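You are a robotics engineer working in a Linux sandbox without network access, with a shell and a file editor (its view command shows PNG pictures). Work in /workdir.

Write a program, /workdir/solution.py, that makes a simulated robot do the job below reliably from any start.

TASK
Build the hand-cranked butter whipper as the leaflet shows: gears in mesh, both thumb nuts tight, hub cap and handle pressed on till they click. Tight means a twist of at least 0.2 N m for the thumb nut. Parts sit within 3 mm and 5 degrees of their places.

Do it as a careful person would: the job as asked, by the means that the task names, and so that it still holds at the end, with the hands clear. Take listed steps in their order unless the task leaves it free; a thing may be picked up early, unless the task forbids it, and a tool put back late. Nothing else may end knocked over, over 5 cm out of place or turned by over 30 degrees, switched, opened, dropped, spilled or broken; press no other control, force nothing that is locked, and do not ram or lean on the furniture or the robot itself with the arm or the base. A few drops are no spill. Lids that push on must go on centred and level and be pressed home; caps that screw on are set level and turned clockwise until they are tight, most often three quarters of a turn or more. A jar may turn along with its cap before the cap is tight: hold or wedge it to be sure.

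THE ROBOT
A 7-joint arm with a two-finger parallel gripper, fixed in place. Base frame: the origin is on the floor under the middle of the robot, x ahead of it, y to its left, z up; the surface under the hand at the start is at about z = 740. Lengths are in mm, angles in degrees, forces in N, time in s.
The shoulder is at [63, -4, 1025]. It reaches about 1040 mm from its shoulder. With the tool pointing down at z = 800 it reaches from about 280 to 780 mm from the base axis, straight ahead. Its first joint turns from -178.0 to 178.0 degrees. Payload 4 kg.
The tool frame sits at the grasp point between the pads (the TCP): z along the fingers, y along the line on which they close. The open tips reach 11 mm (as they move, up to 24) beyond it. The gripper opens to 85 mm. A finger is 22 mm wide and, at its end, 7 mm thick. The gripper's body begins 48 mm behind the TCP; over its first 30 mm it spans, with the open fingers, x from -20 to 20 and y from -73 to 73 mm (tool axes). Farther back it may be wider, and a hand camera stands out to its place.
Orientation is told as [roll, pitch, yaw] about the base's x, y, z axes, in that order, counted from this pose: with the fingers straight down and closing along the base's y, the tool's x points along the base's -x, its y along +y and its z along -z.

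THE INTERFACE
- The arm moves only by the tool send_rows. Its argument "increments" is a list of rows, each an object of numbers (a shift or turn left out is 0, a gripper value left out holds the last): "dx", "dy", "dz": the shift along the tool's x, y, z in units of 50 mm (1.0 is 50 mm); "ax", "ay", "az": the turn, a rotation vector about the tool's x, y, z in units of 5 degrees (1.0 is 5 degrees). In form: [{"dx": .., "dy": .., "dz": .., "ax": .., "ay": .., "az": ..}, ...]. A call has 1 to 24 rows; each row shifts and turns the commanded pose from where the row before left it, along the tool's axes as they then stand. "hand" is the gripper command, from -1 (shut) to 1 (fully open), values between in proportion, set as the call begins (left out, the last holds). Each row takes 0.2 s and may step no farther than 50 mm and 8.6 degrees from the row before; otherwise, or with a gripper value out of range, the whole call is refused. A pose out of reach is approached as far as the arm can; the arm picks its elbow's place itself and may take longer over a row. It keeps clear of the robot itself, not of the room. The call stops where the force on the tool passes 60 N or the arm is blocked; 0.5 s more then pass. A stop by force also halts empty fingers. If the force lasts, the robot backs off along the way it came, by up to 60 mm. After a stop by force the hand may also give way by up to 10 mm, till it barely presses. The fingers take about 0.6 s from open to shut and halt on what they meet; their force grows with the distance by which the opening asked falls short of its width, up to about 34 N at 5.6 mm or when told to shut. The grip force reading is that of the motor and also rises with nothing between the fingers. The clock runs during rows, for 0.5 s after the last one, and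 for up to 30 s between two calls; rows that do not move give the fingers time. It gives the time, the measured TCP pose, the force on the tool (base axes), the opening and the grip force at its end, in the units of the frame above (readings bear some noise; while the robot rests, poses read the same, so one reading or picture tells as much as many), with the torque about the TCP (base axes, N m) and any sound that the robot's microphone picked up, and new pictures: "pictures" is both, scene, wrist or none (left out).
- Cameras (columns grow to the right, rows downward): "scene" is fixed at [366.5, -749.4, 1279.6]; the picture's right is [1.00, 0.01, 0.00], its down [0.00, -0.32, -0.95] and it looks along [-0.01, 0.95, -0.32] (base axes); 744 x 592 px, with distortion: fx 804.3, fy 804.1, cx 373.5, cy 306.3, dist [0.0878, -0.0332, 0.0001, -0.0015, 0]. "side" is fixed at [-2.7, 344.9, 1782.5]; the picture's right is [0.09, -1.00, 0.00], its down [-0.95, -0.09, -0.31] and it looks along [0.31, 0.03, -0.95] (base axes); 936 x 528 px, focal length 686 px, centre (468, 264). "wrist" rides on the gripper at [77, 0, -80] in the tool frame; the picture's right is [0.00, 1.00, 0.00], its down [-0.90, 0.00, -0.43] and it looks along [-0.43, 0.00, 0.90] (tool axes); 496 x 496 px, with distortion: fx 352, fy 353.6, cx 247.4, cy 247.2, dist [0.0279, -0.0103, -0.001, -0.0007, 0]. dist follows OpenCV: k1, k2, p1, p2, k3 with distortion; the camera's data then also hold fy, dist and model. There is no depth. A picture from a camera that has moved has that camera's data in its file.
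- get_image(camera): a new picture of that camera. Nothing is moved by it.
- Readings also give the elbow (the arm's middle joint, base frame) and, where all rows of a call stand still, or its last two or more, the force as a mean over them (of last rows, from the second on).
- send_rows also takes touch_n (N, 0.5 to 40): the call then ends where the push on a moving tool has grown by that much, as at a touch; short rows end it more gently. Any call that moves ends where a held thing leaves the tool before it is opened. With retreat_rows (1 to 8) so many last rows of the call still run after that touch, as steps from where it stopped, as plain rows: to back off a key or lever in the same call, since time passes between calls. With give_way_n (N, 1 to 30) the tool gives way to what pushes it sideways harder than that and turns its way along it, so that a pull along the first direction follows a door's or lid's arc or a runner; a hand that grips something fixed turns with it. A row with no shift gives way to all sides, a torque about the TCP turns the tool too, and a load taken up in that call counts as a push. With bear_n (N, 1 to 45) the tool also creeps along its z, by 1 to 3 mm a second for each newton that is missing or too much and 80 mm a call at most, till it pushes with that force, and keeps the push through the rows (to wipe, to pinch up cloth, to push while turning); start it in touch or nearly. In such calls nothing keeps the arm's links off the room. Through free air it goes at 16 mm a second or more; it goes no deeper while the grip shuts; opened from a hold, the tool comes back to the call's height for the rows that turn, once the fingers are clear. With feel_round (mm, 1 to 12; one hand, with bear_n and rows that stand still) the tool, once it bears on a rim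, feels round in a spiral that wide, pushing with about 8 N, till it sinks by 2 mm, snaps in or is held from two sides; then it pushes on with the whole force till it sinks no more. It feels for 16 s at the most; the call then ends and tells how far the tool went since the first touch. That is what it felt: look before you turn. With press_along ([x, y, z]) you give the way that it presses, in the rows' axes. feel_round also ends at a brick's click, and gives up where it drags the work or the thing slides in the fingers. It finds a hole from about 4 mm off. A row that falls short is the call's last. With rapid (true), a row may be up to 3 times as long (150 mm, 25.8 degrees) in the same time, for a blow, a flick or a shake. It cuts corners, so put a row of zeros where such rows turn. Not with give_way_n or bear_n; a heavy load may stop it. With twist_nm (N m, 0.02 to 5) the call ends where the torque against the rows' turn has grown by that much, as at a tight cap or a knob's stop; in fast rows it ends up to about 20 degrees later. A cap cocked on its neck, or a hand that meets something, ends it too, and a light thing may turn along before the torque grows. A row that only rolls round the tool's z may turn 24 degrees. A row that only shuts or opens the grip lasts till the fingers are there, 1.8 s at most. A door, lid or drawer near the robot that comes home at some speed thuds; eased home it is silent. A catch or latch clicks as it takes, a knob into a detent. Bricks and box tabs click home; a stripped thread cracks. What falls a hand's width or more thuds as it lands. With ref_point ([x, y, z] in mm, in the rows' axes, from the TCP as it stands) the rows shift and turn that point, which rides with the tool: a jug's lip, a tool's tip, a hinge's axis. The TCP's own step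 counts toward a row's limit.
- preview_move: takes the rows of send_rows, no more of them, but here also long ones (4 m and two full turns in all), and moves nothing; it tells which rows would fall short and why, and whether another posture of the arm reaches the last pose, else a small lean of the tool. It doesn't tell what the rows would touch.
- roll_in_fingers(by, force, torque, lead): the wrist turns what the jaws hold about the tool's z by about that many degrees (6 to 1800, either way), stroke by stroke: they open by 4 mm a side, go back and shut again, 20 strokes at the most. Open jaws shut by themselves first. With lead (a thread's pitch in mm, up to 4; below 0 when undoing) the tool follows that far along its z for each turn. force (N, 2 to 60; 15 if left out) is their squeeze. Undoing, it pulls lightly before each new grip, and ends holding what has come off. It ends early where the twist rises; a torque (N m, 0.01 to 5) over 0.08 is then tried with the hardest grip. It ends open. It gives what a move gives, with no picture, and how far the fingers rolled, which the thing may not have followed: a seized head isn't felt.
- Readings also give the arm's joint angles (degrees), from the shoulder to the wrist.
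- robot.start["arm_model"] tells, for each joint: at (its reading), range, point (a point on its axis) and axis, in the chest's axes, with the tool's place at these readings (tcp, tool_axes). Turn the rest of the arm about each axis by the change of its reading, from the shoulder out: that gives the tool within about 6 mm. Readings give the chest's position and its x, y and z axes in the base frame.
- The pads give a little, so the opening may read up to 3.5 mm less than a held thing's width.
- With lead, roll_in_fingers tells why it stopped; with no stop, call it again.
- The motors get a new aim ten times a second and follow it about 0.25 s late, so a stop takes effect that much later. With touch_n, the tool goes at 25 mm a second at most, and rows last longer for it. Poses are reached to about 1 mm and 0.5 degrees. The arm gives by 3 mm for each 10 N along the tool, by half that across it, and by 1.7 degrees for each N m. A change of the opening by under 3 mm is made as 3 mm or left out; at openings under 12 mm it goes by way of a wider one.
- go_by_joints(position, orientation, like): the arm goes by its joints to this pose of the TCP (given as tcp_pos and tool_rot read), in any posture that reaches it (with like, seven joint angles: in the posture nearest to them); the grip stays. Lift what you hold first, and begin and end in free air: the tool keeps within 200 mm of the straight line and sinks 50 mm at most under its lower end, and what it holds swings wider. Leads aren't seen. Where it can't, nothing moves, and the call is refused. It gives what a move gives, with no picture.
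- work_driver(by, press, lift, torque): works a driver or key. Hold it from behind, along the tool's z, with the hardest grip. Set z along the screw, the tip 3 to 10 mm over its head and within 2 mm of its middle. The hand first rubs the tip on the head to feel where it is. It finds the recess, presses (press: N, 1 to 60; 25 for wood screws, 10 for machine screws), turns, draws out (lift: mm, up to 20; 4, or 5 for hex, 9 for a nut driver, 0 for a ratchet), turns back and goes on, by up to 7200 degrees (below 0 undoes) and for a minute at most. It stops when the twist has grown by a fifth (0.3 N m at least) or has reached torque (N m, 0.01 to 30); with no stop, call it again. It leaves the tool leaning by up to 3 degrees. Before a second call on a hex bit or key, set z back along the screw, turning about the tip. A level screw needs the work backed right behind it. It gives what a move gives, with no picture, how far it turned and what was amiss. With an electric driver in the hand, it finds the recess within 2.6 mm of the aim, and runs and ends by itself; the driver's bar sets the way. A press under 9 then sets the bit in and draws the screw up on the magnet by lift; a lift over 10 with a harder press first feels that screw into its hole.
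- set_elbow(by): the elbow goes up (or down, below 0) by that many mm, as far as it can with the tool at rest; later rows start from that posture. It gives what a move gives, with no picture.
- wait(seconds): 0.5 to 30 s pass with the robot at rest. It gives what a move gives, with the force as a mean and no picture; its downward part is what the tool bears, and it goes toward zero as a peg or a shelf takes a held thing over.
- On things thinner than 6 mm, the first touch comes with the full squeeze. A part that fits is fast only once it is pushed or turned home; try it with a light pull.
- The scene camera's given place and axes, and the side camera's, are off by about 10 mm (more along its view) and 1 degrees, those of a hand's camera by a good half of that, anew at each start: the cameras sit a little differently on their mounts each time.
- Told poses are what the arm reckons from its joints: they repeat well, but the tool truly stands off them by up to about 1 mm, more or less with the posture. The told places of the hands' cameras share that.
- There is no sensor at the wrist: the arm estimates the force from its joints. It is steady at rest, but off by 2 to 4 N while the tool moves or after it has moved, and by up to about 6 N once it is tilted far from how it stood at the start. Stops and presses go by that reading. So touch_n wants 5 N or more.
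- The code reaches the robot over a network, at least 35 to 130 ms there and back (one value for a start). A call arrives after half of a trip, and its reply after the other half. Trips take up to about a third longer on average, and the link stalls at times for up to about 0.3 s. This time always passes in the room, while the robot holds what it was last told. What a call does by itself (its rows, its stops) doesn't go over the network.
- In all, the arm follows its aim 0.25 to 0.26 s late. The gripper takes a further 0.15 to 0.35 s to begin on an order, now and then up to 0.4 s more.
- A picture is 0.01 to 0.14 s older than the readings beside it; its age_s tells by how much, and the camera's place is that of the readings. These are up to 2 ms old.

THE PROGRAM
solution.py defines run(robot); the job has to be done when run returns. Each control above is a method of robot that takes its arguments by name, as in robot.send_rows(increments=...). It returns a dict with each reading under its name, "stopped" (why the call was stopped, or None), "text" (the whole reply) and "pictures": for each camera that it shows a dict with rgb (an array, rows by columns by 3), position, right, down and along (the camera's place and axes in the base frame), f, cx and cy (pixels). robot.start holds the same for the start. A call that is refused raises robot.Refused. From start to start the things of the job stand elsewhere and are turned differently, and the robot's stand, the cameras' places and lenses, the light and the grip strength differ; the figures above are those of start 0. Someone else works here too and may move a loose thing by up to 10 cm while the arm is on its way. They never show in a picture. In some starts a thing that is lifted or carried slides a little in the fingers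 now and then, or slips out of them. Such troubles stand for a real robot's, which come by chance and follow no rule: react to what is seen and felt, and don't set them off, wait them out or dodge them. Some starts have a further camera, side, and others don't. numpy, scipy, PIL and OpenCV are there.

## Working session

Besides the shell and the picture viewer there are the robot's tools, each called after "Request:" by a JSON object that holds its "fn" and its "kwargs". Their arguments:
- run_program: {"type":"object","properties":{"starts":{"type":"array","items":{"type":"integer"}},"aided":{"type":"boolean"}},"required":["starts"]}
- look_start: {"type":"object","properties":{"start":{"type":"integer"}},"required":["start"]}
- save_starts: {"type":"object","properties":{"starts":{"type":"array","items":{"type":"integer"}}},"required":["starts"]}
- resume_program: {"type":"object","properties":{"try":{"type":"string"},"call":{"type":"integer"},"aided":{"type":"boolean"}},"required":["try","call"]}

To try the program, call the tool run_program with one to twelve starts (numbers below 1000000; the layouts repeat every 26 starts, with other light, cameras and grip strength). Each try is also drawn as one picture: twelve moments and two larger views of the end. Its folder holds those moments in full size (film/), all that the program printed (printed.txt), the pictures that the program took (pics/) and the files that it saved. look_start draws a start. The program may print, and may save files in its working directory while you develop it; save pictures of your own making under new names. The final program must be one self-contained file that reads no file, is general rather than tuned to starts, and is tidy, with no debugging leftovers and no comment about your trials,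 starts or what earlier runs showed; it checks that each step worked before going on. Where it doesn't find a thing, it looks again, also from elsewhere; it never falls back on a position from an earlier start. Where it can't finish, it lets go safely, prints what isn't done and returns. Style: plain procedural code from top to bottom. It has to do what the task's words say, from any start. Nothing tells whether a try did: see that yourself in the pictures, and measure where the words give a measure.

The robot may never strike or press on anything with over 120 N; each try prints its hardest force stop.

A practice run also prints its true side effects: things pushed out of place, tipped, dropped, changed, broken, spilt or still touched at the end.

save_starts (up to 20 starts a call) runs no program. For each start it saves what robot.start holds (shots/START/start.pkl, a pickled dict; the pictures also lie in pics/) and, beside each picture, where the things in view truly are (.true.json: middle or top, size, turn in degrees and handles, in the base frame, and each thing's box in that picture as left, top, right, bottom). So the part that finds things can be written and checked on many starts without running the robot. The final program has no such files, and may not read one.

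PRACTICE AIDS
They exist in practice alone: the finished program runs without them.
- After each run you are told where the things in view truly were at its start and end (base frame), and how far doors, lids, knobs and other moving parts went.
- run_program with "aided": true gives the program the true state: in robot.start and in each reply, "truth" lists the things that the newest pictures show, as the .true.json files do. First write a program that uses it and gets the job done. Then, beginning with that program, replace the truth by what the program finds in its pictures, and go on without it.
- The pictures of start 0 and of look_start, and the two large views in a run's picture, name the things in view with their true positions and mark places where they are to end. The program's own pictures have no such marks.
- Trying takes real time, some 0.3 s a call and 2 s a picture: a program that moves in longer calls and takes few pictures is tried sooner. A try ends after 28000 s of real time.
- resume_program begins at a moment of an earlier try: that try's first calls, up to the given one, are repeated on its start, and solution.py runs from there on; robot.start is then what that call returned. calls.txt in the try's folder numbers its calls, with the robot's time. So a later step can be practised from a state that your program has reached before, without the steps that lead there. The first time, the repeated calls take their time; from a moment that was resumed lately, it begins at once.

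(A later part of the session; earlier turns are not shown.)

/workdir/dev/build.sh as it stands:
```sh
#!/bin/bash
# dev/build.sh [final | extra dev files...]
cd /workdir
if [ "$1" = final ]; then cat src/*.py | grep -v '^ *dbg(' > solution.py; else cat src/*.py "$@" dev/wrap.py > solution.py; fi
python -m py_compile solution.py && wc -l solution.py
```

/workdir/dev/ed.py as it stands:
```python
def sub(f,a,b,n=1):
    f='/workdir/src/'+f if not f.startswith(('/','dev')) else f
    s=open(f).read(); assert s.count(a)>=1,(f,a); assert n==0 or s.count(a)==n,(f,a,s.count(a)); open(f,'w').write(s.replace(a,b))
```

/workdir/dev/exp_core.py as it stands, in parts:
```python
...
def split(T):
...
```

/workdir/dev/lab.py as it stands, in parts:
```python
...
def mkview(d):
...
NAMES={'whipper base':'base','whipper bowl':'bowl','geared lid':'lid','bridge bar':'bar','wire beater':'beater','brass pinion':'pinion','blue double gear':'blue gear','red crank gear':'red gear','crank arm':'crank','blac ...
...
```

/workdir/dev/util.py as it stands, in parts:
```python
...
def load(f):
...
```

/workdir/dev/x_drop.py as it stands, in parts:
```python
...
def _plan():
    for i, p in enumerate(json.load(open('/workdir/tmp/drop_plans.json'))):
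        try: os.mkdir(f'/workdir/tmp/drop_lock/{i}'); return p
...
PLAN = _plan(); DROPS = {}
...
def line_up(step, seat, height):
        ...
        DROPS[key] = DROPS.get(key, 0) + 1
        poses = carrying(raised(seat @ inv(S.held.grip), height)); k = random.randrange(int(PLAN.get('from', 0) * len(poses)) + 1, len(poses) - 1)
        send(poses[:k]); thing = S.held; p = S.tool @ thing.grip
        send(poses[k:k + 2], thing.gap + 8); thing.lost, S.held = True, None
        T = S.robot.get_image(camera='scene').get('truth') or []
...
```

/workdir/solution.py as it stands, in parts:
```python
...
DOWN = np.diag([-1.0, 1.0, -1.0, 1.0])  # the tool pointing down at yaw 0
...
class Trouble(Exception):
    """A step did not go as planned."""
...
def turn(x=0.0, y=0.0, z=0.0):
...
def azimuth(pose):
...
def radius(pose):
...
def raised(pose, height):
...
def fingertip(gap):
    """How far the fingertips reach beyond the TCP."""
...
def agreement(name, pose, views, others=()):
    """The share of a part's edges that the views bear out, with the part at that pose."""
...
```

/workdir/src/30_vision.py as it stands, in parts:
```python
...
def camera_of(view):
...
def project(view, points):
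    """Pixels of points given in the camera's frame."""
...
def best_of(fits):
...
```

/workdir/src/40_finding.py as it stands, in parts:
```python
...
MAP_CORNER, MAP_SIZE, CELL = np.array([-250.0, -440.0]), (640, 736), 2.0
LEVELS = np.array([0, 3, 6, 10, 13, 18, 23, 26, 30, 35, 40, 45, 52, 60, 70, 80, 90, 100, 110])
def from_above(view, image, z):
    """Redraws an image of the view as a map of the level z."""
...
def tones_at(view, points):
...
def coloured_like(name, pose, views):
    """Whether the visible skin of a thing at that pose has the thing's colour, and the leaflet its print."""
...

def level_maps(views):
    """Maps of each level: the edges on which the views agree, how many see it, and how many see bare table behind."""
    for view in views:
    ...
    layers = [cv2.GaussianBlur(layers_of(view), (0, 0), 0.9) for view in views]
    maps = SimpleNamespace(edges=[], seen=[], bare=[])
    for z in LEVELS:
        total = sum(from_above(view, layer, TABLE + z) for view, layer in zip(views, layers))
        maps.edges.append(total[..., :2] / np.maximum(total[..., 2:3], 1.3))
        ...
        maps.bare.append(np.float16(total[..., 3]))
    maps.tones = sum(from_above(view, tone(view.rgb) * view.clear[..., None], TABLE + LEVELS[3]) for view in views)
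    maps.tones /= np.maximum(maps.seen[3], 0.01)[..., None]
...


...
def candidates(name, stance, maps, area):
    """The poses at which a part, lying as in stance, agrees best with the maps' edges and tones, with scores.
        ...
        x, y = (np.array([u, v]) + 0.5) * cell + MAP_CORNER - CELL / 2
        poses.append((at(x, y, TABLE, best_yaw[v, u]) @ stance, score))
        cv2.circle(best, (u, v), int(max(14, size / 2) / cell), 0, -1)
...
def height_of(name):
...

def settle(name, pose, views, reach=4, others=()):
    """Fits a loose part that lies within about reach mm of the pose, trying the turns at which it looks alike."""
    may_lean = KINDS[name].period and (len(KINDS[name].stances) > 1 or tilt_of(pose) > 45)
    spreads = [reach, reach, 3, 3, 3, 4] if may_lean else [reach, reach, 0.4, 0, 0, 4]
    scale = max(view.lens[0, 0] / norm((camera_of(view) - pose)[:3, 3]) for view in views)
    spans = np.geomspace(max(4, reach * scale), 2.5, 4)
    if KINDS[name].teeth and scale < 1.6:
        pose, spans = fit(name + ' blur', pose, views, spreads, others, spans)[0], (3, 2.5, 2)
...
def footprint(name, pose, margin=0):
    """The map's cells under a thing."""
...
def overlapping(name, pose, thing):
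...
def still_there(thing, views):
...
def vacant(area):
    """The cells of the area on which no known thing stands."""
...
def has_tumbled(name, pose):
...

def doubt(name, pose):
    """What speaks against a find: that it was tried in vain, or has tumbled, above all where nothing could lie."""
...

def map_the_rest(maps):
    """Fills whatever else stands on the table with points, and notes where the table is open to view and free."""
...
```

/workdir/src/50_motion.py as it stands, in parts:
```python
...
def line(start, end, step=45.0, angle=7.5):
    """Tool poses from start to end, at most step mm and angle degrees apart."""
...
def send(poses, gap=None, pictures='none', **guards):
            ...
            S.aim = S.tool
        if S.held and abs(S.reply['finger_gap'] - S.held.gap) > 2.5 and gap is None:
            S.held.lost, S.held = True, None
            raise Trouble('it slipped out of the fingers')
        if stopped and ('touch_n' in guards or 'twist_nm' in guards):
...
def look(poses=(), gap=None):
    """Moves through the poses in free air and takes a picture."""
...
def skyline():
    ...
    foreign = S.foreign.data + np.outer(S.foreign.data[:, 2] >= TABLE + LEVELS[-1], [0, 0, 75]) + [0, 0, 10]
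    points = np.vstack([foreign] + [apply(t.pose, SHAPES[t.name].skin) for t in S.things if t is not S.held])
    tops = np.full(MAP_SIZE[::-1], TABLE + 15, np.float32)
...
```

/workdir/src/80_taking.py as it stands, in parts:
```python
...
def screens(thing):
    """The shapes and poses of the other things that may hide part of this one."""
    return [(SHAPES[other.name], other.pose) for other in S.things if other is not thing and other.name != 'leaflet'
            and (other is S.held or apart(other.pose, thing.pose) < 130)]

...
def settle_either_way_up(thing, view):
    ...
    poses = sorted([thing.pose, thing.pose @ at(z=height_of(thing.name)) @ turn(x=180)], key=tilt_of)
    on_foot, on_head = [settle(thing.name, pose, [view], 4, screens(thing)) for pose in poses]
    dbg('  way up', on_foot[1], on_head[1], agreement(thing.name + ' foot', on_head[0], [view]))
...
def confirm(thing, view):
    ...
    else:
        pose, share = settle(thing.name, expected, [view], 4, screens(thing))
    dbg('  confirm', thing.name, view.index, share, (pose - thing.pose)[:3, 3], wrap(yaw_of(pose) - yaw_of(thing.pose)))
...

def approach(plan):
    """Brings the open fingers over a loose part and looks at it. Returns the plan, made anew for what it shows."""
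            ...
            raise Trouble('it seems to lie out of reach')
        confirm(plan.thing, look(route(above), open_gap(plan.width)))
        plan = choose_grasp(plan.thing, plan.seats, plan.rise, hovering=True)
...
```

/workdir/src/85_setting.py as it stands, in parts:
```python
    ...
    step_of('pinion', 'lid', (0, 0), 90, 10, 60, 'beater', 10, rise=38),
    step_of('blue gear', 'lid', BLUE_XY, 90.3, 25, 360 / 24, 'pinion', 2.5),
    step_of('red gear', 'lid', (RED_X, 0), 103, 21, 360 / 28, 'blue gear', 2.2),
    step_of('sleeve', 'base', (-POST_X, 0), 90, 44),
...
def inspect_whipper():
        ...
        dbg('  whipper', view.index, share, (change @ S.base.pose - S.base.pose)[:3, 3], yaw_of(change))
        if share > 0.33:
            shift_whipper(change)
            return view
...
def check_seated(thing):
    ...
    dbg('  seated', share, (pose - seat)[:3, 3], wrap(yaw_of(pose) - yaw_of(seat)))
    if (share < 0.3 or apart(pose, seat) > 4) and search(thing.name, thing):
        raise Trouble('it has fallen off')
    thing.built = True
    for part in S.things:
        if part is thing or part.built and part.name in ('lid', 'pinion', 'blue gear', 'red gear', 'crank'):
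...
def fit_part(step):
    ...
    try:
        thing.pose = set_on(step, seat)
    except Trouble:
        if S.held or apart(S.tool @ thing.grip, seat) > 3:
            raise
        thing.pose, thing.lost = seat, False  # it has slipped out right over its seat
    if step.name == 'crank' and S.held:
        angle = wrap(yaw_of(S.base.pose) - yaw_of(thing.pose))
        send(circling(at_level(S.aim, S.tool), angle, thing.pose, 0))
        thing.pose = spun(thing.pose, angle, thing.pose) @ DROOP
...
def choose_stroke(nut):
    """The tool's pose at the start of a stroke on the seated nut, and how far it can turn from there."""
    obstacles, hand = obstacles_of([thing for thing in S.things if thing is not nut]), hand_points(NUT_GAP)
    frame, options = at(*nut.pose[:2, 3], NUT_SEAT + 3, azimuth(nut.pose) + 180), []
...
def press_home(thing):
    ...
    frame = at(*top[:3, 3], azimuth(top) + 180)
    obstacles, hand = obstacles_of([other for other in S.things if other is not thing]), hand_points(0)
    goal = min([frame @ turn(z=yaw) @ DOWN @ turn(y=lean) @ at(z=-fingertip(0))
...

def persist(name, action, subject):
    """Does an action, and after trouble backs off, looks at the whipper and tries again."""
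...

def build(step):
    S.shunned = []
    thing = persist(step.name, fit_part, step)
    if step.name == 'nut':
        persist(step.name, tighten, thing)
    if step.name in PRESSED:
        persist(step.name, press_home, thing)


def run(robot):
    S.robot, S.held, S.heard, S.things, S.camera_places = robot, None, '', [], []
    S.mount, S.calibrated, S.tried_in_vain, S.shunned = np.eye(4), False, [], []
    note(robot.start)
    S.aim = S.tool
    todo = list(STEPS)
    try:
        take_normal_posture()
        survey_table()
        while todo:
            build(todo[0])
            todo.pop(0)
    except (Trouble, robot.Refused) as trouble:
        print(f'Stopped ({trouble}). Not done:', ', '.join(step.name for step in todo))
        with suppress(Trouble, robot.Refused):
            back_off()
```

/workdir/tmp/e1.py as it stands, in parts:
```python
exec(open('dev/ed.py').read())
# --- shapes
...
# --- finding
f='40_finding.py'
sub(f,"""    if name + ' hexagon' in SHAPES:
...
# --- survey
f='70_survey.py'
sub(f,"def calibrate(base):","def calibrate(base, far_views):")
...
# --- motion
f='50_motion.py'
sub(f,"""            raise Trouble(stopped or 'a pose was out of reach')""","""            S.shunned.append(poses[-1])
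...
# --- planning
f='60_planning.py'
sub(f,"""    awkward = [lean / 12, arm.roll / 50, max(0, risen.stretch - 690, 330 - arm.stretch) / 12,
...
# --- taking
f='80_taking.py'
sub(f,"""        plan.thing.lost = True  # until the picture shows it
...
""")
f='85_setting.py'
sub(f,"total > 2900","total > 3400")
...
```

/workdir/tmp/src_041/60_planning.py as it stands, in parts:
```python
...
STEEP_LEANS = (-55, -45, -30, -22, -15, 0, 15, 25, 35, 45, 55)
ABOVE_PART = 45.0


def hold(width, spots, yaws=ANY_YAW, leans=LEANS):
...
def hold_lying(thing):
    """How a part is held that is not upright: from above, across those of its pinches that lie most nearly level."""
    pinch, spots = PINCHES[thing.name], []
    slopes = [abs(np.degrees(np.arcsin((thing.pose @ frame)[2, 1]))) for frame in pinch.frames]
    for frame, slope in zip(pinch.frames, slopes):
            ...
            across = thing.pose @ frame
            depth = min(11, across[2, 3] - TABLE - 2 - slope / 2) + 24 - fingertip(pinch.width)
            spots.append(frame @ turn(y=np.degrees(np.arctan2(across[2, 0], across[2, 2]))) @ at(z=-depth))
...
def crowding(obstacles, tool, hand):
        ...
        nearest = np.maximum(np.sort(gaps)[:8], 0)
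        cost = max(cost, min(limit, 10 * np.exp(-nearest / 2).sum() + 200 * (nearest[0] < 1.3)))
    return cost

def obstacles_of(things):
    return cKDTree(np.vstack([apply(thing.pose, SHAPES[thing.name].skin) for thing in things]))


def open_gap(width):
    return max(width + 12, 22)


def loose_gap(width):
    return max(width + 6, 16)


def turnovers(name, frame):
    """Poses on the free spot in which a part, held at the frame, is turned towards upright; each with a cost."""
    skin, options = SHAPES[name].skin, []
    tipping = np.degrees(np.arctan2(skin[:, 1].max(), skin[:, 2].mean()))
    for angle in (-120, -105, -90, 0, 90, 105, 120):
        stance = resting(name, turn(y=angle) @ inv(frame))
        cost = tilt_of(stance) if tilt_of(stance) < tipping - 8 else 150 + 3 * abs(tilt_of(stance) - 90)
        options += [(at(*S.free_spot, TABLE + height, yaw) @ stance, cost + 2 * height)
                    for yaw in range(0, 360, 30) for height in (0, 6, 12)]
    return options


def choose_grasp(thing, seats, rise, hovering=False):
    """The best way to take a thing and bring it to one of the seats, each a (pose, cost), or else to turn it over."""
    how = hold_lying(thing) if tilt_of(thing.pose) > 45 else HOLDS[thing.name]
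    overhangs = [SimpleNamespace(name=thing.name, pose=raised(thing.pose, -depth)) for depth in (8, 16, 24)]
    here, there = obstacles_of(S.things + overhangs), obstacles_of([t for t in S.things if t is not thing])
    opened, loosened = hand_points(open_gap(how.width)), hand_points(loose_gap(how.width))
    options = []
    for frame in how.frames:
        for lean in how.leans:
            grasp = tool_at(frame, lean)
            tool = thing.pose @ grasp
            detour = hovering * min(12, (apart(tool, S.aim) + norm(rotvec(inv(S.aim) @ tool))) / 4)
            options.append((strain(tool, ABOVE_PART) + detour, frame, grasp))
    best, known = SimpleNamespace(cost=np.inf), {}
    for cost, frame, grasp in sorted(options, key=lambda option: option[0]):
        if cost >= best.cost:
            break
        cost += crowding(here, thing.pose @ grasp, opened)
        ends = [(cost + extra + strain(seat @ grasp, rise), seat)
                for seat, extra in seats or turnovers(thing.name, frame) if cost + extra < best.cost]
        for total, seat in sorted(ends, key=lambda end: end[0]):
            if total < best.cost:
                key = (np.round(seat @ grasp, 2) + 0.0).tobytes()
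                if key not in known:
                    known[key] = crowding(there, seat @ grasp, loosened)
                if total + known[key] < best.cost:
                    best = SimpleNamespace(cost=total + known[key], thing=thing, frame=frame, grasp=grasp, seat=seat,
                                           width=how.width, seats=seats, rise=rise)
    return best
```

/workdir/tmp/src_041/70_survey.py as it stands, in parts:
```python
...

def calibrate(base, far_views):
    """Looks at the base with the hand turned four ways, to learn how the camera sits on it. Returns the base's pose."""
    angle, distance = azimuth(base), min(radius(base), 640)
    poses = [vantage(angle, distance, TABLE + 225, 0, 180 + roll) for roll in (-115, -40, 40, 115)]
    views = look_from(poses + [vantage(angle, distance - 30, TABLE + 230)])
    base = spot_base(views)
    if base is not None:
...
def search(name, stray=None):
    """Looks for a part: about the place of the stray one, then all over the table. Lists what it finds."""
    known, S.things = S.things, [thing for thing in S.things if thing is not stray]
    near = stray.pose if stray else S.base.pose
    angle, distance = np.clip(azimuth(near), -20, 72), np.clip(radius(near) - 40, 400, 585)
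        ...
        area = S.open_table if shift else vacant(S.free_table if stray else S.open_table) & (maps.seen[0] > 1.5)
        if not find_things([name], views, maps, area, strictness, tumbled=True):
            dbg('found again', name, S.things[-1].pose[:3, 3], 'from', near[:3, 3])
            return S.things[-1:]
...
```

```bash
cd /workdir && python - <<'E'
exec(open('dev/ed.py').read())
# --- slips
sub('50_motion.py','''        if S.held and abs(S.reply['finger_gap'] - S.held.gap) > 2.5 and gap is None:
            S.held.lost, S.held = True, None
''','''        if S.held and gap is None and abs(S.reply['finger_gap'] - S.held.gap) > min(2.5, 0.7 * S.held.gap):
            S.held.pose, S.held.lost, S.held = S.tool @ S.held.grip, True, None
''')
# --- maps over any floor
sub('40_finding.py','''def level_maps(views):
    """Maps of each level: the edges on which the views agree, how many see it, and how many see bare table behind."""''','''def level_maps(views, floor=TABLE):
    """Maps of the levels over a floor: the edges on which the views agree, how many see each, and bare table behind."""''')
sub('40_finding.py',"SimpleNamespace(edges=[], seen=[], bare=[])","SimpleNamespace(floor=floor, edges=[], seen=[], bare=[])")
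sub('40_finding.py',"from_above(view, layer, TABLE + z)","from_above(view, layer, floor + z)")
sub('40_finding.py',"view.clear[..., None], TABLE + LEVELS[3])","view.clear[..., None], floor + LEVELS[3])")
sub('40_finding.py',"at(x, y, TABLE, best_yaw[v, u])","at(x, y, maps.floor, best_yaw[v, u])")
sub('40_finding.py','''def settle(name, pose, views, reach=4, others=()):
    """Fits a loose part that lies within about reach mm of the pose, trying the turns at which it looks alike."""
    may_lean = KINDS[name].period and (len(KINDS[name].stances) > 1 or tilt_of(pose) > 45)
    spreads = [reach, reach, 3, 3, 3, 4] if may_lean else [reach, reach, 0.4, 0, 0, 4]
    scale = max(view.lens[0, 0] / norm((camera_of(view) - pose)[:3, 3]) for view in views)
    spans = np.geomspace(max(4, reach * scale), 2.5, 4)
''','''def floor_of(name, pose):
    """The height of a thing's lowest point."""
    return apply(pose, SHAPES[name].skin)[:, 2].min() - 0.5


def perched(name, pose):
    return floor_of(name, pose) > TABLE + 8


def settle(name, pose, views, others=()):
    """Fits a loose part that lies within a few mm of the pose, trying the turns at which it looks alike."""
    may_lean = KINDS[name].period and (len(KINDS[name].stances) > 1 or tilt_of(pose) > 45)
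    spreads = [4, 4, 3, 3, 3, 4] if may_lean or perched(name, pose) and len(views) > 1 else [4, 4, 0.4, 0, 0, 4]
    scale = max(view.lens[0, 0] / norm((camera_of(view) - pose)[:3, 3]) for view in views)
    spans = np.geomspace(4 * max(1, scale), 2.5, 4)
''')
sub('80_taking.py',"settle(thing.name, pose, [view], 4, screens(thing))","settle(thing.name, pose, [view], screens(thing))")
sub('80_taking.py',"settle(thing.name, expected, [view], 4, screens(thing))","settle(thing.name, expected, [view], screens(thing))")
s=open('src/40_finding.py').read()
a=s.index('def doubt('); b=s.index('def map_the_rest')
s=s[:a]+'''def obstacles_of(things):
    return cKDTree(np.vstack([apply(thing.pose, SHAPES[thing.name].skin) for thing in things]))


def doubt(name, pose):
    """What speaks against a find: that it was tried in vain, or has tumbled, above all where nothing could lie."""
    amount = 0.1 * sum(norm((pose - spot)[:3, 3]) < 8 for spot in S.tried_in_vain)
    if has_tumbled(name, pose):
        odd = floor_of(name, pose) < TABLE - 5 or S.free_table[footprint(name, pose)].mean() < 0.8
        amount += 1 if odd else 0.05
    return amount


def rests_on(whipper, name, pose):
    """Whether a part at that pose touches the whipper, and is not just a likeness of one of its parts."""
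    rims = apply(pose, SHAPES[name].edges[:, :3])
    gaps = whipper.query(rims[rims[:, 2] > floor_of(name, pose) + 3])[0]
    return (gaps < 2).mean() < 0.5 and whipper.query(apply(pose, SHAPES[name].skin[::5]))[0].min() < 4


def sightings(name, stances, views, maps, area, others=()):
    """The poses at which the views may show a part, each with its score on the maps and the share of edges shown."""
    found = []
    for stance in stances:
        for pose, score in candidates(name, stance, maps, area):
            showing = [view for view in views if len(tones_at(view, apply(pose, SHAPES[name].skin[::200])))]
            if showing and coloured_like(name, pose, showing):
                found.append((*settle(name, pose, showing, others), score))
    return found


def find_things(names, views, maps, area, strictness=1.0, tumbled=False):
    """Adds the things of these names that the views show on the table to S.things. Returns the names that are left."""
    offers, names = [], list(names)
    for name in sorted(set(names)):
        stances = [*KINDS[name].stances, *(tumbled_stances(name) if tumbled else ())]
        for pose, share, score in sightings(name, stances, views, maps, area):
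            share -= doubt(name, pose)
            if share > strictness * KINDS[name].least:
                merit = score - 1 - apart(pose, S.base.pose) / 2000 if name == 'leaflet' else share
                offers.append((merit, name, pose))
    for _, name, pose in sorted(offers, key=lambda offer: -offer[0]):
        rivals = [thing for thing in S.things if overlapping(name, pose, thing)]
        if name in names and not any(still_there(thing, views) for thing in rivals):
            for thing in rivals:
                thing.lost = True
            names.remove(name)
            S.things.append(SimpleNamespace(name=name, pose=pose, built=False, lost=False))
    return names


PERCHES = (15, 88, 101, 114, 126, 138, 149)  # the heights at which the whipper may hold up a part


def find_on_whipper(name, views):
    """Adds a part that has fallen on the whipper to S.things. Returns whether the views show one."""
    parts = [thing for thing in S.things if thing.built]
    whipper, others = obstacles_of(parts), [(SHAPES[part.name], part.pose) for part in parts]
    stances = [stance for stance in KINDS[name].stances if stance is not ON_REST] + tumbled_stances(name)
    area, offers = footprint('base', S.base.pose, 16), []
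    for z in PERCHES:
        for pose, share, _ in sightings(name, stances, views, level_maps(views, TABLE + z), area, others):
            dbg('   perch', z, share, (inv(S.base.pose) @ pose)[:3, 3], tilt_of(pose), rests_on(whipper, name, pose))
            if share > KINDS[name].least and rests_on(whipper, name, pose):
                offers.append((pose, share))
    if offers:
        S.things.append(SimpleNamespace(name=name, pose=best_of(offers)[0], built=False, lost=False))
    return bool(offers)


'''+s[b:]
open('src/40_finding.py','w').write(s)
sub('60_planning.py','''def obstacles_of(things):
    return cKDTree(np.vstack([apply(thing.pose, SHAPES[thing.name].skin) for thing in things]))


''','')
E
grep -n "settle(" src/*.py dev/*.py tmp/t[68].py tmp/s1[256].py | cut -c1-140
cat > tmp/w1.py <<'E'
exec(open('/workdir/dev/lab.py').read())
INV={v:k for k,v in NAMES.items()}
def getv(L,k):
    v=mkview(L[k]); v.tool=L[k]['tool']; return v
ROWS=[]
def dbg(*a):
    if a[0]=='   perch': ROWS.append(a[1:])
for job in sys.argv[1:]:
    r,name,ks=job.split(':'); ks=eval(ks)
    L=pickle.load(open(f'runs/{r}/shots.pkl','rb'))
    vars(S).update(pickle.load(open(sorted(glob.glob(f'runs/{r}/state_*.pkl'),key=lambda f:int(f.split('_')[-1][:-4]))[0],'rb'))[1])
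    S.things=[SimpleNamespace(name=a,pose=p,built=b,lost=False) for a,p,b in L[ks[-1]]['things']]; S.base=S.things[0]
    V=[getv(L,k) for k in ks]; ROWS.clear(); t0=time.time(); ok=find_on_whipper(name,V)
    T={(tuple(apply(inv(S.base.pose),np.array(t['centre'])).round().tolist()),t.get('tilt',0)) for v in V for t in v.truth or [] if t['name']==INV[name]}
    print(job,ok,'truth',T,len(ROWS),f'{time.time()-t0:.0f}s')
    for z,s,p,t,rest in sorted(ROWS,key=lambda a:-a[1]*(1 if a[4] else .6))[:6]: print('    ',z,f'{s:.2f}',p.round(1),f'{t:.0f}',rest)
E
python tmp/w1.py "038_start151:sleeve:[73,74,75,76]" "038_start154:nut:[107,108,109,110]" "041_start232:bowl:[23,38,27,28,34,35]"
```

```text
src/40_finding.py:193:def settle(name, pose, views, others=()):
src/40_finding.py:265:                found.append((*settle(name, pose, showing, others), score))
src/80_taking.py:39:    on_foot, on_head = [settle(thing.name, pose, [view], screens(thing)) for pose in poses]
src/80_taking.py:50:        pose, share = settle(thing.name, expected, [view], screens(thing))
dev/exp_core.py:72:def settle(T):
dev/exp_core.py:78:    go(high(S.aim),high(T),up(T,60) if reach(up(T,60))<715 else up(T,25),hand=gap/42.5-1); snap(tag+' above'); settle(T);
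dev/exp_core.py:84:    go(high(S.aim),high(T)); settle(up(T,h)); snap(tag+' hover'); return T
tmp/t6.py:17:    def settle(n,p,W,*a):
tmp/t6.py:18:        q,s=_settle(n,p,W,*a); rows.append((s-doubt(n,q),q,'T' if tilt_of(q)>45 else 'U')); return q,s
tmp/s12.py:16:                q,s=settle(name,p,W); d=min(apart(q,t)+9*(abs(tilt_of(q)-tilt_of(t))>45) for t in P) if P else 99
tmp/s15.py:13:    print('colour true',coloured_like(name,p,W),'cand',coloured_like(name,c,W),'settle true',settle(name,p,W)[1],'settle cand'
038_start151:sleeve:[73,74,75,76] True truth {((-46.0, 1.0, 103.0), 0), ((222.0, 141.0, 13.0), 0)} 5 22s
     101 0.85 [-46.3   2.1  90.2] 1 True
     114 0.46 [-44.    1.8 107.6] 1 False
     126 0.31 [-40.5   1.  124.8] 3 False
     138 0.25 [-29.7  -5.  137.7] 2 False
     15 0.10 [18.9 55.8 15.3] 1 True
038_start154:nut:[107,108,109,110] True truth {((-68.0, 0.0, 136.0), 0), ((25.0, 29.0, 119.0), 175)} 181 57s
     101 0.76 [ 24.8  27.9 110.1] 2 True
     114 0.73 [ 25.5  27.4 110.1] 3 True
     15 0.73 [35.8 10.2 28.6] 90 True
     126 0.64 [ 26.3  28.5 114.3] 7 True
     114 0.62 [ 25.4  28.1 126. ] 177 True
     114 0.56 [-71.8  -1.3 130.2] 180 True
041_start232:bowl:[23,38,27,28,34,35] True truth set() 68 32s
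     15 0.68 [ 0.6  0.2 14.5] 1 True
     15 0.23 [144.4  85.9  12.2] 5 False
     15 0.23 [ 287.  -323.2   15.4] 1 False
     15 0.13 [-18.1   5.9  17.6] 2 True
     126 0.22 [-100.8 -490.   123.3] 3 False
     15 0.20 [111.6 100.5   8.7] 2 False
```

```bash
cd /workdir && python - <<'E'
exec(open('dev/ed.py').read())
sub('40_finding.py','''            dbg('   perch', z, share, (inv(S.base.pose) @ pose)[:3, 3], tilt_of(pose), rests_on(whipper, name, pose))
            if share > KINDS[name].least and rests_on(whipper, name, pose):
                offers.append((pose, share))
''','''            share = min(share, 1.5 * agreement(name, pose, views))  # most of it must be in plain view
            dbg('   perch', z, share, (inv(S.base.pose) @ pose)[:3, 3], tilt_of(pose), rests_on(whipper, name, pose))
            if share > KINDS[name].least and rests_on(whipper, name, pose):
                offers.append((pose, share))
''')
# --- planning
sub('60_planning.py',"depth = min(11, across[2, 3] - TABLE - 2 - slope / 2) + 24 - fingertip(pinch.width)","depth = min(11, across[2, 3] - floor - 2 - slope / 2) + 24 - fingertip(pinch.width)")
sub('60_planning.py',"    pinch, spots = PINCHES[thing.name], []\n","    pinch, floor, spots = PINCHES[thing.name], max(TABLE, floor_of(thing.name, thing.pose)), []\n")
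sub('60_planning.py','''    overhangs = [SimpleNamespace(name=thing.name, pose=raised(thing.pose, -depth)) for depth in (8, 16, 24)]
    here, there = obstacles_of(S.things + overhangs), obstacles_of([t for t in S.things if t is not thing])
''','''    here, there = obstacles_of([thing, *all_but(thing)]), obstacles_of(all_but(thing))
''')
sub('60_planning.py','''        cost += crowding(here, thing.pose @ grasp, opened)
''','''        crowded = max(crowding(here, raised(thing.pose @ grasp, z), opened) for z in (0, 10, 22, 45, 75))
        cost += crowded
''')
sub('60_planning.py',"width=how.width, seats=seats, rise=rise)","width=how.width, seats=seats, rise=rise, hemmed_in=crowded >= CLASH)")
sub('60_planning.py',"+ 200 * (nearest[0] < 1.3)","+ CLASH * (nearest[0] < 1.3)")
sub('60_planning.py',"ABOVE_PART = 45.0\n","ABOVE_PART = 45.0\nCLASH = 200  # the cost of a pose in which the hand would touch something\n")
sub('40_finding.py','''def obstacles_of(things):''','''def all_but(thing):
    return [other for other in S.things if other is not thing]


def obstacles_of(things):''')
sub('50_motion.py',"for t in S.things if t is not S.held])","for t in all_but(S.held)])")
sub('85_setting.py',"obstacles_of([thing for thing in S.things if thing is not nut])","obstacles_of(all_but(nut))")
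sub('85_setting.py',"obstacles_of([other for other in S.things if other is not thing])","obstacles_of(all_but(thing))")
sub('80_taking.py','''for other in S.things if other is not thing and other.name != 'leaflet'
            and (other is S.held or apart(other.pose, thing.pose) < 130)]''','''for other in all_but(thing)
            if other.name != 'leaflet' and (other is S.held or apart(other.pose, thing.pose) < 130)]''')
# --- search
sub('70_survey.py','''def calibrate(base, far_views):
    """Looks at the base with the hand turned four ways, to learn how the camera sits on it. Returns the base's pose."""
    angle, distance = azimuth(base), min(radius(base), 640)
    poses = [vantage(angle, distance, TABLE + 225, 0, 180 + roll) for roll in (-115, -40, 40, 115)]
    views = look_from(poses + [vantage(angle, distance - 30, TABLE + 230)])
''','''def look_all_round(base):
    """Pictures of the base from four sides and from straight above."""
    angle, distance = azimuth(base), min(radius(base), 640)
    poses = [vantage(angle, distance, TABLE + 225, 0, 180 + roll) for roll in (-115, -40, 40, 115)]
    return look_from(poses + [vantage(angle, distance - 30, TABLE + 230)])


def calibrate(base, far_views):
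    """Learns how the camera sits on the hand from pictures of the base. Returns the base's pose."""
    views = look_all_round(base)
''')
sub('70_survey.py','''    """Looks for a part: about the place of the stray one, then all over the table. Lists what it finds."""
    known, S.things = S.things, [thing for thing in S.things if thing is not stray]
''','''    """Looks for a part about the place of the stray one, on the whipper, then all over the table. Lists its find."""
    known, S.things = S.things, all_but(stray)
''')
sub('70_survey.py','''        if not find_things([name], views, maps, area, strictness, tumbled=True):
''','''        found = not find_things([name], views, maps, area, strictness, tumbled=True)
        if found or shift is None and find_on_whipper(name, look_all_round(S.base.pose)):
''')
sub('70_survey.py',"S.things[-1].pose[:3, 3], 'from'","S.things[-1].pose[:3, 3], 'tilt', tilt_of(S.things[-1].pose), 'from'")
# --- taking
sub('80_taking.py','''def approach(plan):''','''def shove(thing):
    """Slides a part that the fingers cannot get round out into the open, with the shut fingertips."""
    skin, hand = apply(thing.pose, SHAPES[thing.name].skin[::5]), hand_points(0)
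    here, there, options = obstacles_of(S.things), obstacles_of(all_but(thing)), []
    for angle in range(0, 360, 20):
        way = at(*skin[:, :2].mean(0), max(TABLE, skin[:, 2].min()) + 5, angle)
        rear = apply(inv(way), skin)[:, 0].min()
        room = min(30, there.query(skin + 45 * way[:3, 0] + [0, 0, 8])[0].min())
        for spin in [turn(z=yaw) @ DOWN @ turn(y=lean) for yaw in range(0, 360, 45) for lean in (0, 20)]:
            tools = [way @ at(rear + x) @ spin @ at(z=-fingertip(0)) for x in (-20, 0, 20, 40)]
            costs = [crowding(here, raised(tools[0], z), hand) for z in (0, 22, 45, 75)]
            costs += [crowding(there, tool, hand) + strain(tool, ABOVE_PART) for tool in tools]
            options.append((max(costs) - 2 * room, tools[0], tools[-1]))
    cost, start, end = min(options, key=lambda option: option[0])
    dbg('  shove', cost, (inv(S.base.pose) @ start)[:3, 3], (inv(S.base.pose) @ end)[:3, 3], 180 - tilt_of(start))
    if cost < CLASH / 2:
        send(route(raised(start, ABOVE_PART)), 0)
        if lower(start, 7, 0) < 4:
            send(line(S.aim, end, 5), touch_n=10)
            send(line(S.aim, start, 30)[:1])


def approach(plan):''')
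sub('80_taking.py','''        confirm(plan.thing, look(''','''        if plan.hemmed_in:
            shove(plan.thing)
            raise Trouble('the fingers have no room round it')
        confirm(plan.thing, look(''')
# --- setting
sub('85_setting.py','''    if (share < 0.3 or apart(pose, seat) > 4) and search(thing.name, thing):
        raise Trouble('it has fallen off')
    thing.built = True
''','''    if share < 0.3 or apart(pose, seat) > 4:
        known, thing.built = S.things, False
        if any(apart(found.pose, seat) > 4 for found in search(thing.name, thing)):
            raise Trouble('it has fallen off')
        S.things = known
    thing.built = True
''')
sub('85_setting.py','''    try:
        thing.pose = set_on(step, seat)
    except Trouble:
        if S.held or apart(S.tool @ thing.grip, seat) > 3:
            raise
        thing.pose, thing.lost = seat, False  # it has slipped out right over its seat
    if step.name == 'crank' and S.held:
''','''    thing.pose = set_on(step, seat)
    if step.name == 'crank':
''')
sub('85_setting.py',"        if share > 0.33:\n            shift_whipper","        if share > 0.33 - 0.06 * attempt:  # a part that has fallen on it hides some of its edges\n            shift_whipper")
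s=open('src/85_setting.py').read()
a=s.index('def persist('); b=s.index('def run(')
s=s[:a]+'''def build(step):
    """Does one step of the leaflet; after trouble it backs off, looks at the whipper and tries again."""
    thing, S.shunned = None, []
    for attempt in range(9):
        try:
            if attempt:
                back_off()
                if S.shunned:
                    take_normal_posture()
                inspect_whipper()
            if not (thing and thing.built):
                thing = fit_part(step)
            if step.name == 'nut':
                tighten(thing)
            if step.name in PRESSED:
                press_home(thing)
            return
        except Missing:
            raise
        except Trouble as trouble:
            print(f'{step.name}: {trouble}')
            dbg('TROUBLE', step.name, trouble)
    raise Trouble(f'no way with the {step.name}')


'''+s[b:]
open('src/85_setting.py','w').write(s)
E
dev/build.sh final; awk 'length>120{print FILENAME": "FNR": "length}' solution.py
cat > tmp/w2.py <<'E'
exec(open('/workdir/dev/lab.py').read())
r,k=sys.argv[1],int(sys.argv[2]); name=sys.argv[3]
L=pickle.load(open(f'runs/{r}/shots.pkl','rb'))
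vars(S).update(pickle.load(open(sorted(glob.glob(f'runs/{r}/state_*.pkl'),key=lambda f:int(f.split('_')[-1][:-4]))[0],'rb'))[1])
S.things=[SimpleNamespace(name=a,pose=p,built=b,lost=False) for a,p,b in L[k]['things']]; S.base=S.things[0]; S.held=None
def dbg(*a): print(*a)
th=[t for t in S.things if t.name==name][-1]; S.aim=L[k]['tool']; S.free_spot=find_free_spot()
print('thing in base',(inv(S.base.pose)@th.pose@at(z=height_of(name)/2))[:3,3],(inv(S.base.pose)@th.pose)[:3,2],tilt_of(th.pose))
t0=time.time(); p=choose_grasp(th,None,25); print(p.cost,p.hemmed_in,f'{time.time()-t0:.0f}s')
def send(*a,**k): pass
def lower(*a): return 0
t0=time.time(); shove(th); print(f'{time.time()-t0:.0f}s')
E
python tmp/w2.py 041_start233 49 beater; time python tmp/p1.py 0 11 22
```

```text
1772 solution.py
  free spot [204. 626.] 96.269775
thing in base [ 92.04 -15.47  23.88] [-0.97 -0.12 -0.22] 102.62026436631635
317.13383709283454 True 3s
  shove 235.74325392024153 [152.91 -50.14  28.53] [107.13 -11.35  28.53] 19.99999999999997
21s
0  {handle 44 l26 t-26 b76 r30 -> l68 t-67 b79 r-79} [ 26.  93. 151.]
11  [handle 570 detour 51 tilt90 26s] {handle 35 l47 t-36 b89 r22 -> l45 t80 b38 r46} [ 21. 101. 151.]
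22  [bar 1146 detour 48 tilt0 30s] {handle 41 l56 t173 b63 r-10 -> l35 t-32 b91 r65} [ 24.  89. 148.]
real	3m2.340s
user	3m1.951s
sys	0m0.560s
```

```bash
cd /workdir && python - <<'E'
exec(open('dev/ed.py').read())
s=open('src/60_planning.py').read()
a=s.index("        crowded = max(crowding(here"); b=s.index("    return best\n",a)
s=s[:a]+'''        ends = [(cost + extra + strain(seat @ grasp, rise), seat)
                for seat, extra in seats or turnovers(thing.name, frame) if cost + extra < best.cost]
        ends = sorted([end for end in ends if end[0] < best.cost], key=lambda end: end[0])
        crowded = crowding_from_above(here, thing.pose @ grasp, opened) if ends else 0
        for total, seat in ends:
            if total + crowded < best.cost:
                key = (np.round(seat @ grasp, 2) + 0.0).tobytes()
                if key not in known:
                    known[key] = crowding(there, seat @ grasp, loosened)
                if total + crowded + known[key] < best.cost:
                    best = SimpleNamespace(cost=total + crowded + known[key], hemmed_in=crowded >= CLASH, thing=thing,
                                           frame=frame, grasp=grasp, width=how.width, seat=seat, seats=seats, rise=rise)
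'''+s[b:]
s=s.replace('''def open_gap(width):''','''def crowding_from_above(obstacles, tool, hand):
    return max(crowding(obstacles, raised(tool, z), hand) for z in (0, 10, 22, 45, 75))


def open_gap(width):''')
s+='''

def choose_shove(thing):
    """Where the shut fingers start and end to slide a part into the open, or None if they have no room anywhere."""
    skin, hand = apply(thing.pose, SHAPES[thing.name].skin[::5]), hand_points(0)
    here, there, options = obstacles_of(S.things), obstacles_of(all_but(thing)), []
    leans = [turn(), *[turn(*lean) for lean in ring(25, np.arange(0, 360, 45))]]
    for angle in range(0, 360, 20):
        way = at(*skin[:, :2].mean(0), max(TABLE, skin[:, 2].min()) + 7, angle)
        rear = apply(inv(way), skin)[:, 0].min()
        room = min(30, there.query(skin + 45 * way[:3, 0] + [0, 0, 8])[0].min())
        for attitude in [lean @ turn(z=yaw) @ DOWN for lean in leans for yaw in range(0, 360, 45)]:
            tools = [way @ at(rear + x) @ attitude @ at(z=-fingertip(0)) for x in (-20, 0, 20, 40)]
            options.append((strain(tools[0], ABOVE_PART) - 2 * room, tools))
    for cost, tools in sorted(options, key=lambda option: option[0]):
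        free = cost < 100 and all(crowding(there, tool, hand) < 15 for tool in tools)
        if free and crowding_from_above(here, tools[0], hand) < 15:
            dbg('  shove', cost, (inv(S.base.pose) @ tools[0])[:3, 3], (inv(S.base.pose) @ tools[-1])[:3, 3], 180 - tilt_of(tools[0]))
            return tools[0], tools[-1]
    return None
'''
open('src/60_planning.py','w').write(s)
s=open('src/80_taking.py').read()
a=s.index("def shove(thing):"); b=s.index("def approach(plan):")
s=s[:a]+'''def shove(thing):
    """Slides a part that the fingers cannot get round out into the open."""
    way = choose_shove(thing)
    if way:
        send(route(raised(way[0], ABOVE_PART)), 0)
        if lower(way[0], 7, 0) < 4:
            send(line(S.aim, way[1], 5), touch_n=10)
            send(line(S.aim, way[0], 10)[:1])


'''+s[b:]
open('src/80_taking.py','w').write(s)
E
python tmp/w2.py 041_start233 49 beater; time python tmp/p1.py 0 11 22
```

```text
  free spot [204. 626.] 96.269775
thing in base [ 92.04 -15.47  23.88] [-0.97 -0.12 -0.22] 102.62026436631635
317.13383709283454 True 4s
  shove 3.618415605816347 [138.31  39.59  29.72] [108.06 -12.23  29.72] 25.0
8s
0  {handle 44 l26 t-26 b76 r30 -> l68 t-67 b79 r-79} [ 26.  93. 151.]
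11  [handle 570 detour 51 tilt90 27s] {handle 35 l47 t-36 b89 r22 -> l45 t80 b38 r46} [ 21. 101. 151.]
22  [bar 1146 detour 48 tilt0 11s] {handle 41 l56 t173 b63 r-10 -> l35 t-32 b91 r65} [ 24.  89. 148.]
real	2m32.744s
user	2m32.219s
sys	0m0.688s
```

```bash
cd /workdir && python - <<'E'
exec(open('dev/ed.py').read())
sub('60_planning.py',"        room = min(30, there.query(skin + 45 * way[:3, 0] + [0, 0, 8])[0].min())\n","        room = sum(min(25, there.query(skin + 45 * way[:3, 0] + [0, 0, z])[0].min()) for z in (8, 30))\n")
sub('60_planning.py',"ABOVE_PART) - 2 * room, tools","ABOVE_PART) - room, tools")
E
python tmp/w2.py 041_start233 49 beater
cat > tmp/w3.py <<'E'
exec(open('/workdir/dev/lab.py').read())
TUMBLES['crank']=[(90, 86), (90, -86), (158, 126), (158, -126)]
def getv(L,k):
    v=mkview(L[k]); v.tool=L[k]['tool']; v.raw=cv2.imdecode(L[k]['rgb'],1); return v
r='038_start152'; L=pickle.load(open(f'runs/{r}/shots.pkl','rb'))
vars(S).update(pickle.load(open(sorted(glob.glob(f'runs/{r}/state_*.pkl'),key=lambda f:int(f.split('_')[-1][:-4]))[0],'rb'))[1])
S.things=[SimpleNamespace(name=a,pose=p,built=b,lost=False) for a,p,b in L[19]['things']]; S.base=S.things[0]
map_the_rest(level_maps([getv(L,k) for k in range(14)]))
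S.things=[SimpleNamespace(name=a,pose=p,built=b,lost=False) for a,p,b in L[74]['things']]; S.base=S.things[0]
T=[t for k in range(72,90) for t in L[k]['truth'] or [] if t['name']=='crank arm'][0]; print(T); c=np.array(T['centre'])
V=[getv(L,k) for k in range(72,90)]; V=[v for v in V if len(tones_at(v,c[None]))]; print(len(V))
maps=level_maps(V); area=vacant(S.free_table)&(maps.seen[0]>1.5); print('area',area[cells_of(c[None])])
for st in tumbled_stances('crank'):
    print('size',norm(apply(st,SHAPES['crank'].edges[:,:3])[:,:2],axis=1).max(),[(round(norm(p[:2,3]+apply(p,SHAPES['crank'].skin).mean(0)[:2]-p[:2,3]-c[:2])),round(s,2)) for p,s in candidates('crank',st,maps,area)])
    best=max([settle('crank',at(*c[:2],TABLE,y)@st,V) for y in range(0,360,15)],key=lambda a:a[1]); print('   multi',best[1],apply(best[0],SHAPES['crank'].skin).mean(0),tilt_of(best[0]))
ims=[cv2.resize(cv2.getRectSubPix(v.raw,(130,130),tuple(map(float,project(v,apply(inv(camera_of(v)),c))))),None,fx=2,fy=2,interpolation=cv2.INTER_CUBIC) for v in V[:5]]
cv2.imwrite('tmp/a.jpg',np.hstack(ims)[:,:,::-1])
E
python tmp/w3.py
```

```text
  free spot [204. 626.] 96.269775
thing in base [ 92.04 -15.47  23.88] [-0.97 -0.12 -0.22] 102.62026436631635
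317.13383709283454 True 4s
  shove -13.630197927402975 [138.31  39.59  29.72] [108.06 -12.23  29.72] 25.0
5s
{'name': 'crank arm', 'centre': [408.0, 494.0, 752.0], 'size': [71.0, 28.0, 26.0], 'yaw': 63.0, 'tilt': 90, 'foot_top_z': [734.0, 769.0]}
10
area [False]
size 36.26549085132859 [(497, 0.7), (148, 0.49), (149, 0.48), (29, 0.45), (163, 0.41), (21, 0.38), (22, 0.37), (38, 0.3), (371, 0.3), (330, 0.28)]
   multi 0.2992004970032276 [409.63 492.55 751.65] 99.49962990965801
size 36.26617742483276 [(500, 0.64), (150, 0.54), (29, 0.5), (149, 0.4), (21, 0.38), (38, 0.33), (166, 0.3), (170, 0.29), (23, 0.29), (186, 0.29)]
   multi 0.30604001143171955 [410.23 493.49 751.67] 100.34169585660126
size 36.25400356260727 [(161, 0.63), (72, 0.51), (149, 0.39), (384, 0.34), (453, 0.33), (167, 0.32), (504, 0.32), (30, 0.31), (11, 0.29), (433, 0.27)]
   multi 0.3393037023561125 [405.82 495.01 761.7 ] 155.18409247153429
size 36.25368170756078 [(164, 0.57), (504, 0.55), (428, 0.5), (146, 0.49), (141, 0.42), (453, 0.36), (28, 0.33), (163, 0.33), (160, 0.32), (10, 0.31)]
   multi 0.24707888008676168 [406.6  495.98 758.32] 155.2809075646395
```

View /workdir/tmp/a.jpg

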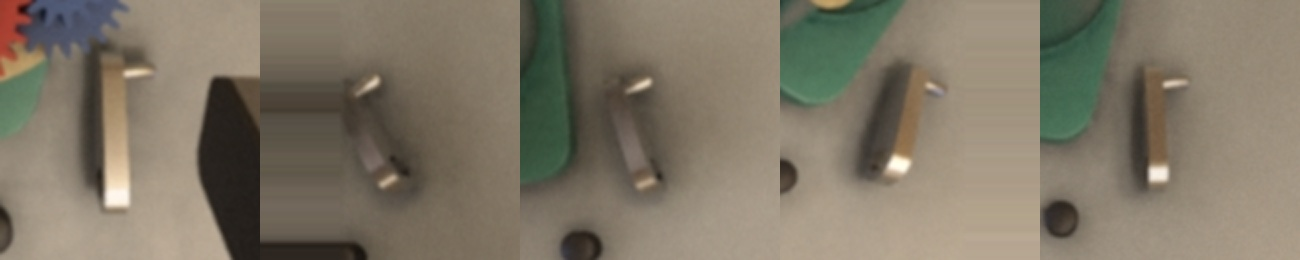

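```bash
cd /workdir && cat > tmp/w4.py <<'E'
exec(open('/workdir/dev/lab.py').read())
def getv(L,k):
    v=mkview(L[k]); v.tool=L[k]['tool']; return v
ims=[]
for r in sys.argv[1:]:
    L=pickle.load(open(f'runs/{r}/shots.pkl','rb'))
    vars(S).update(pickle.load(open(sorted(glob.glob(f'runs/{r}/state_*.pkl'),key=lambda f:int(f.split('_')[-1][:-4]))[0],'rb'))[1])
    S.things=[SimpleNamespace(name=a,pose=p,built=b,lost=False) for a,p,b in L[19]['things']]; S.base=S.things[0]
    V=[getv(L,k) for k in range(14)]; maps=level_maps(V); map_the_rest(maps)
    im=(sum(from_above(v,v.rgb*v.clear[...,None],TABLE) for v in V)/np.maximum(maps.seen[0],.01)[...,None]).clip(0,255)
    im[~S.free_table]*=[1,.45,.45]
    u,w=np.int32((S.base.pose[:2,3]-MAP_CORNER)/2); ims.append(cv2.resize(im[w-130:w+130,u-130:u+130][::-1].astype(np.uint8),None,fx=1.5,fy=1.5))
cv2.imwrite('tmp/a.jpg',np.vstack([np.hstack(ims[:3]),np.hstack(ims[3:])])[:,:,::-1])
E
python tmp/w4.py 038_start152 041_start233 041_start219 041_start220 041_start229 041_start230
```

```text
(no output)
```

View /workdir/tmp/a.jpg

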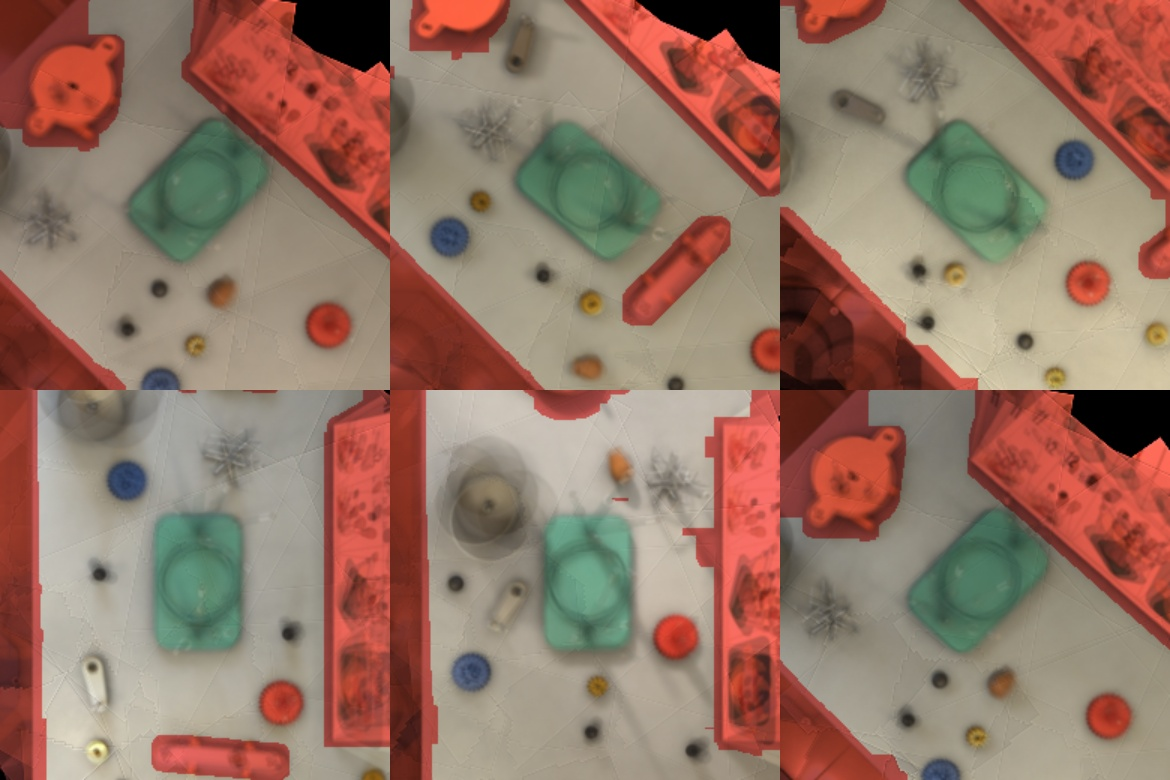

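```bash
cd /workdir && python - <<'E'
import json
s=open('dev/x_drop.py').read()
s=s.replace("k = random.randrange(int(PLAN.get('from', 0) * len(poses)) + 1, len(poses) - 1)","k = random.randrange(int(PLAN.get('from', 0) * len(poses)) + 1, len(poses) + 1)")
s=s.replace("send(poses[k:k + 2], thing.gap + 8); thing.lost, S.held = True, None","send(poses[k:k + 2] or [S.aim], thing.gap + 8); thing.pose, thing.lost, S.held = S.tool @ thing.grip, True, None")
open('dev/x_drop.py','w').write(s)
P=[dict(parts=['bowl','beater','lid'],last=2),dict(parts=['beater'],last=1,times=3),dict(parts=['lid','pinion'],last=3),
dict(parts=['pinion','blue gear'],last=4),dict(parts=['blue gear','red gear'],last=5),dict(parts=['red gear','sleeve'],last=7),
dict(parts=['sleeve','bar'],last=8),dict(parts=['bar','nut'],last=10),dict(parts=['nut','crank'],last=11),
dict(parts=['crank','cap','handle'],last=13,skip=[9,10]),dict(parts=['cap','handle'],last=13,skip=[9,10]),dict(parts=['bowl','beater'],last=1)]
for p in P: p.setdefault('times',2); p['from']=0.55
json.dump(P,open('tmp/drop_plans.json','w'))
E
rm -rf tmp/drop_lock/*; dev/build.sh dev/x_drop.py
```

```text
1880 solution.py
```

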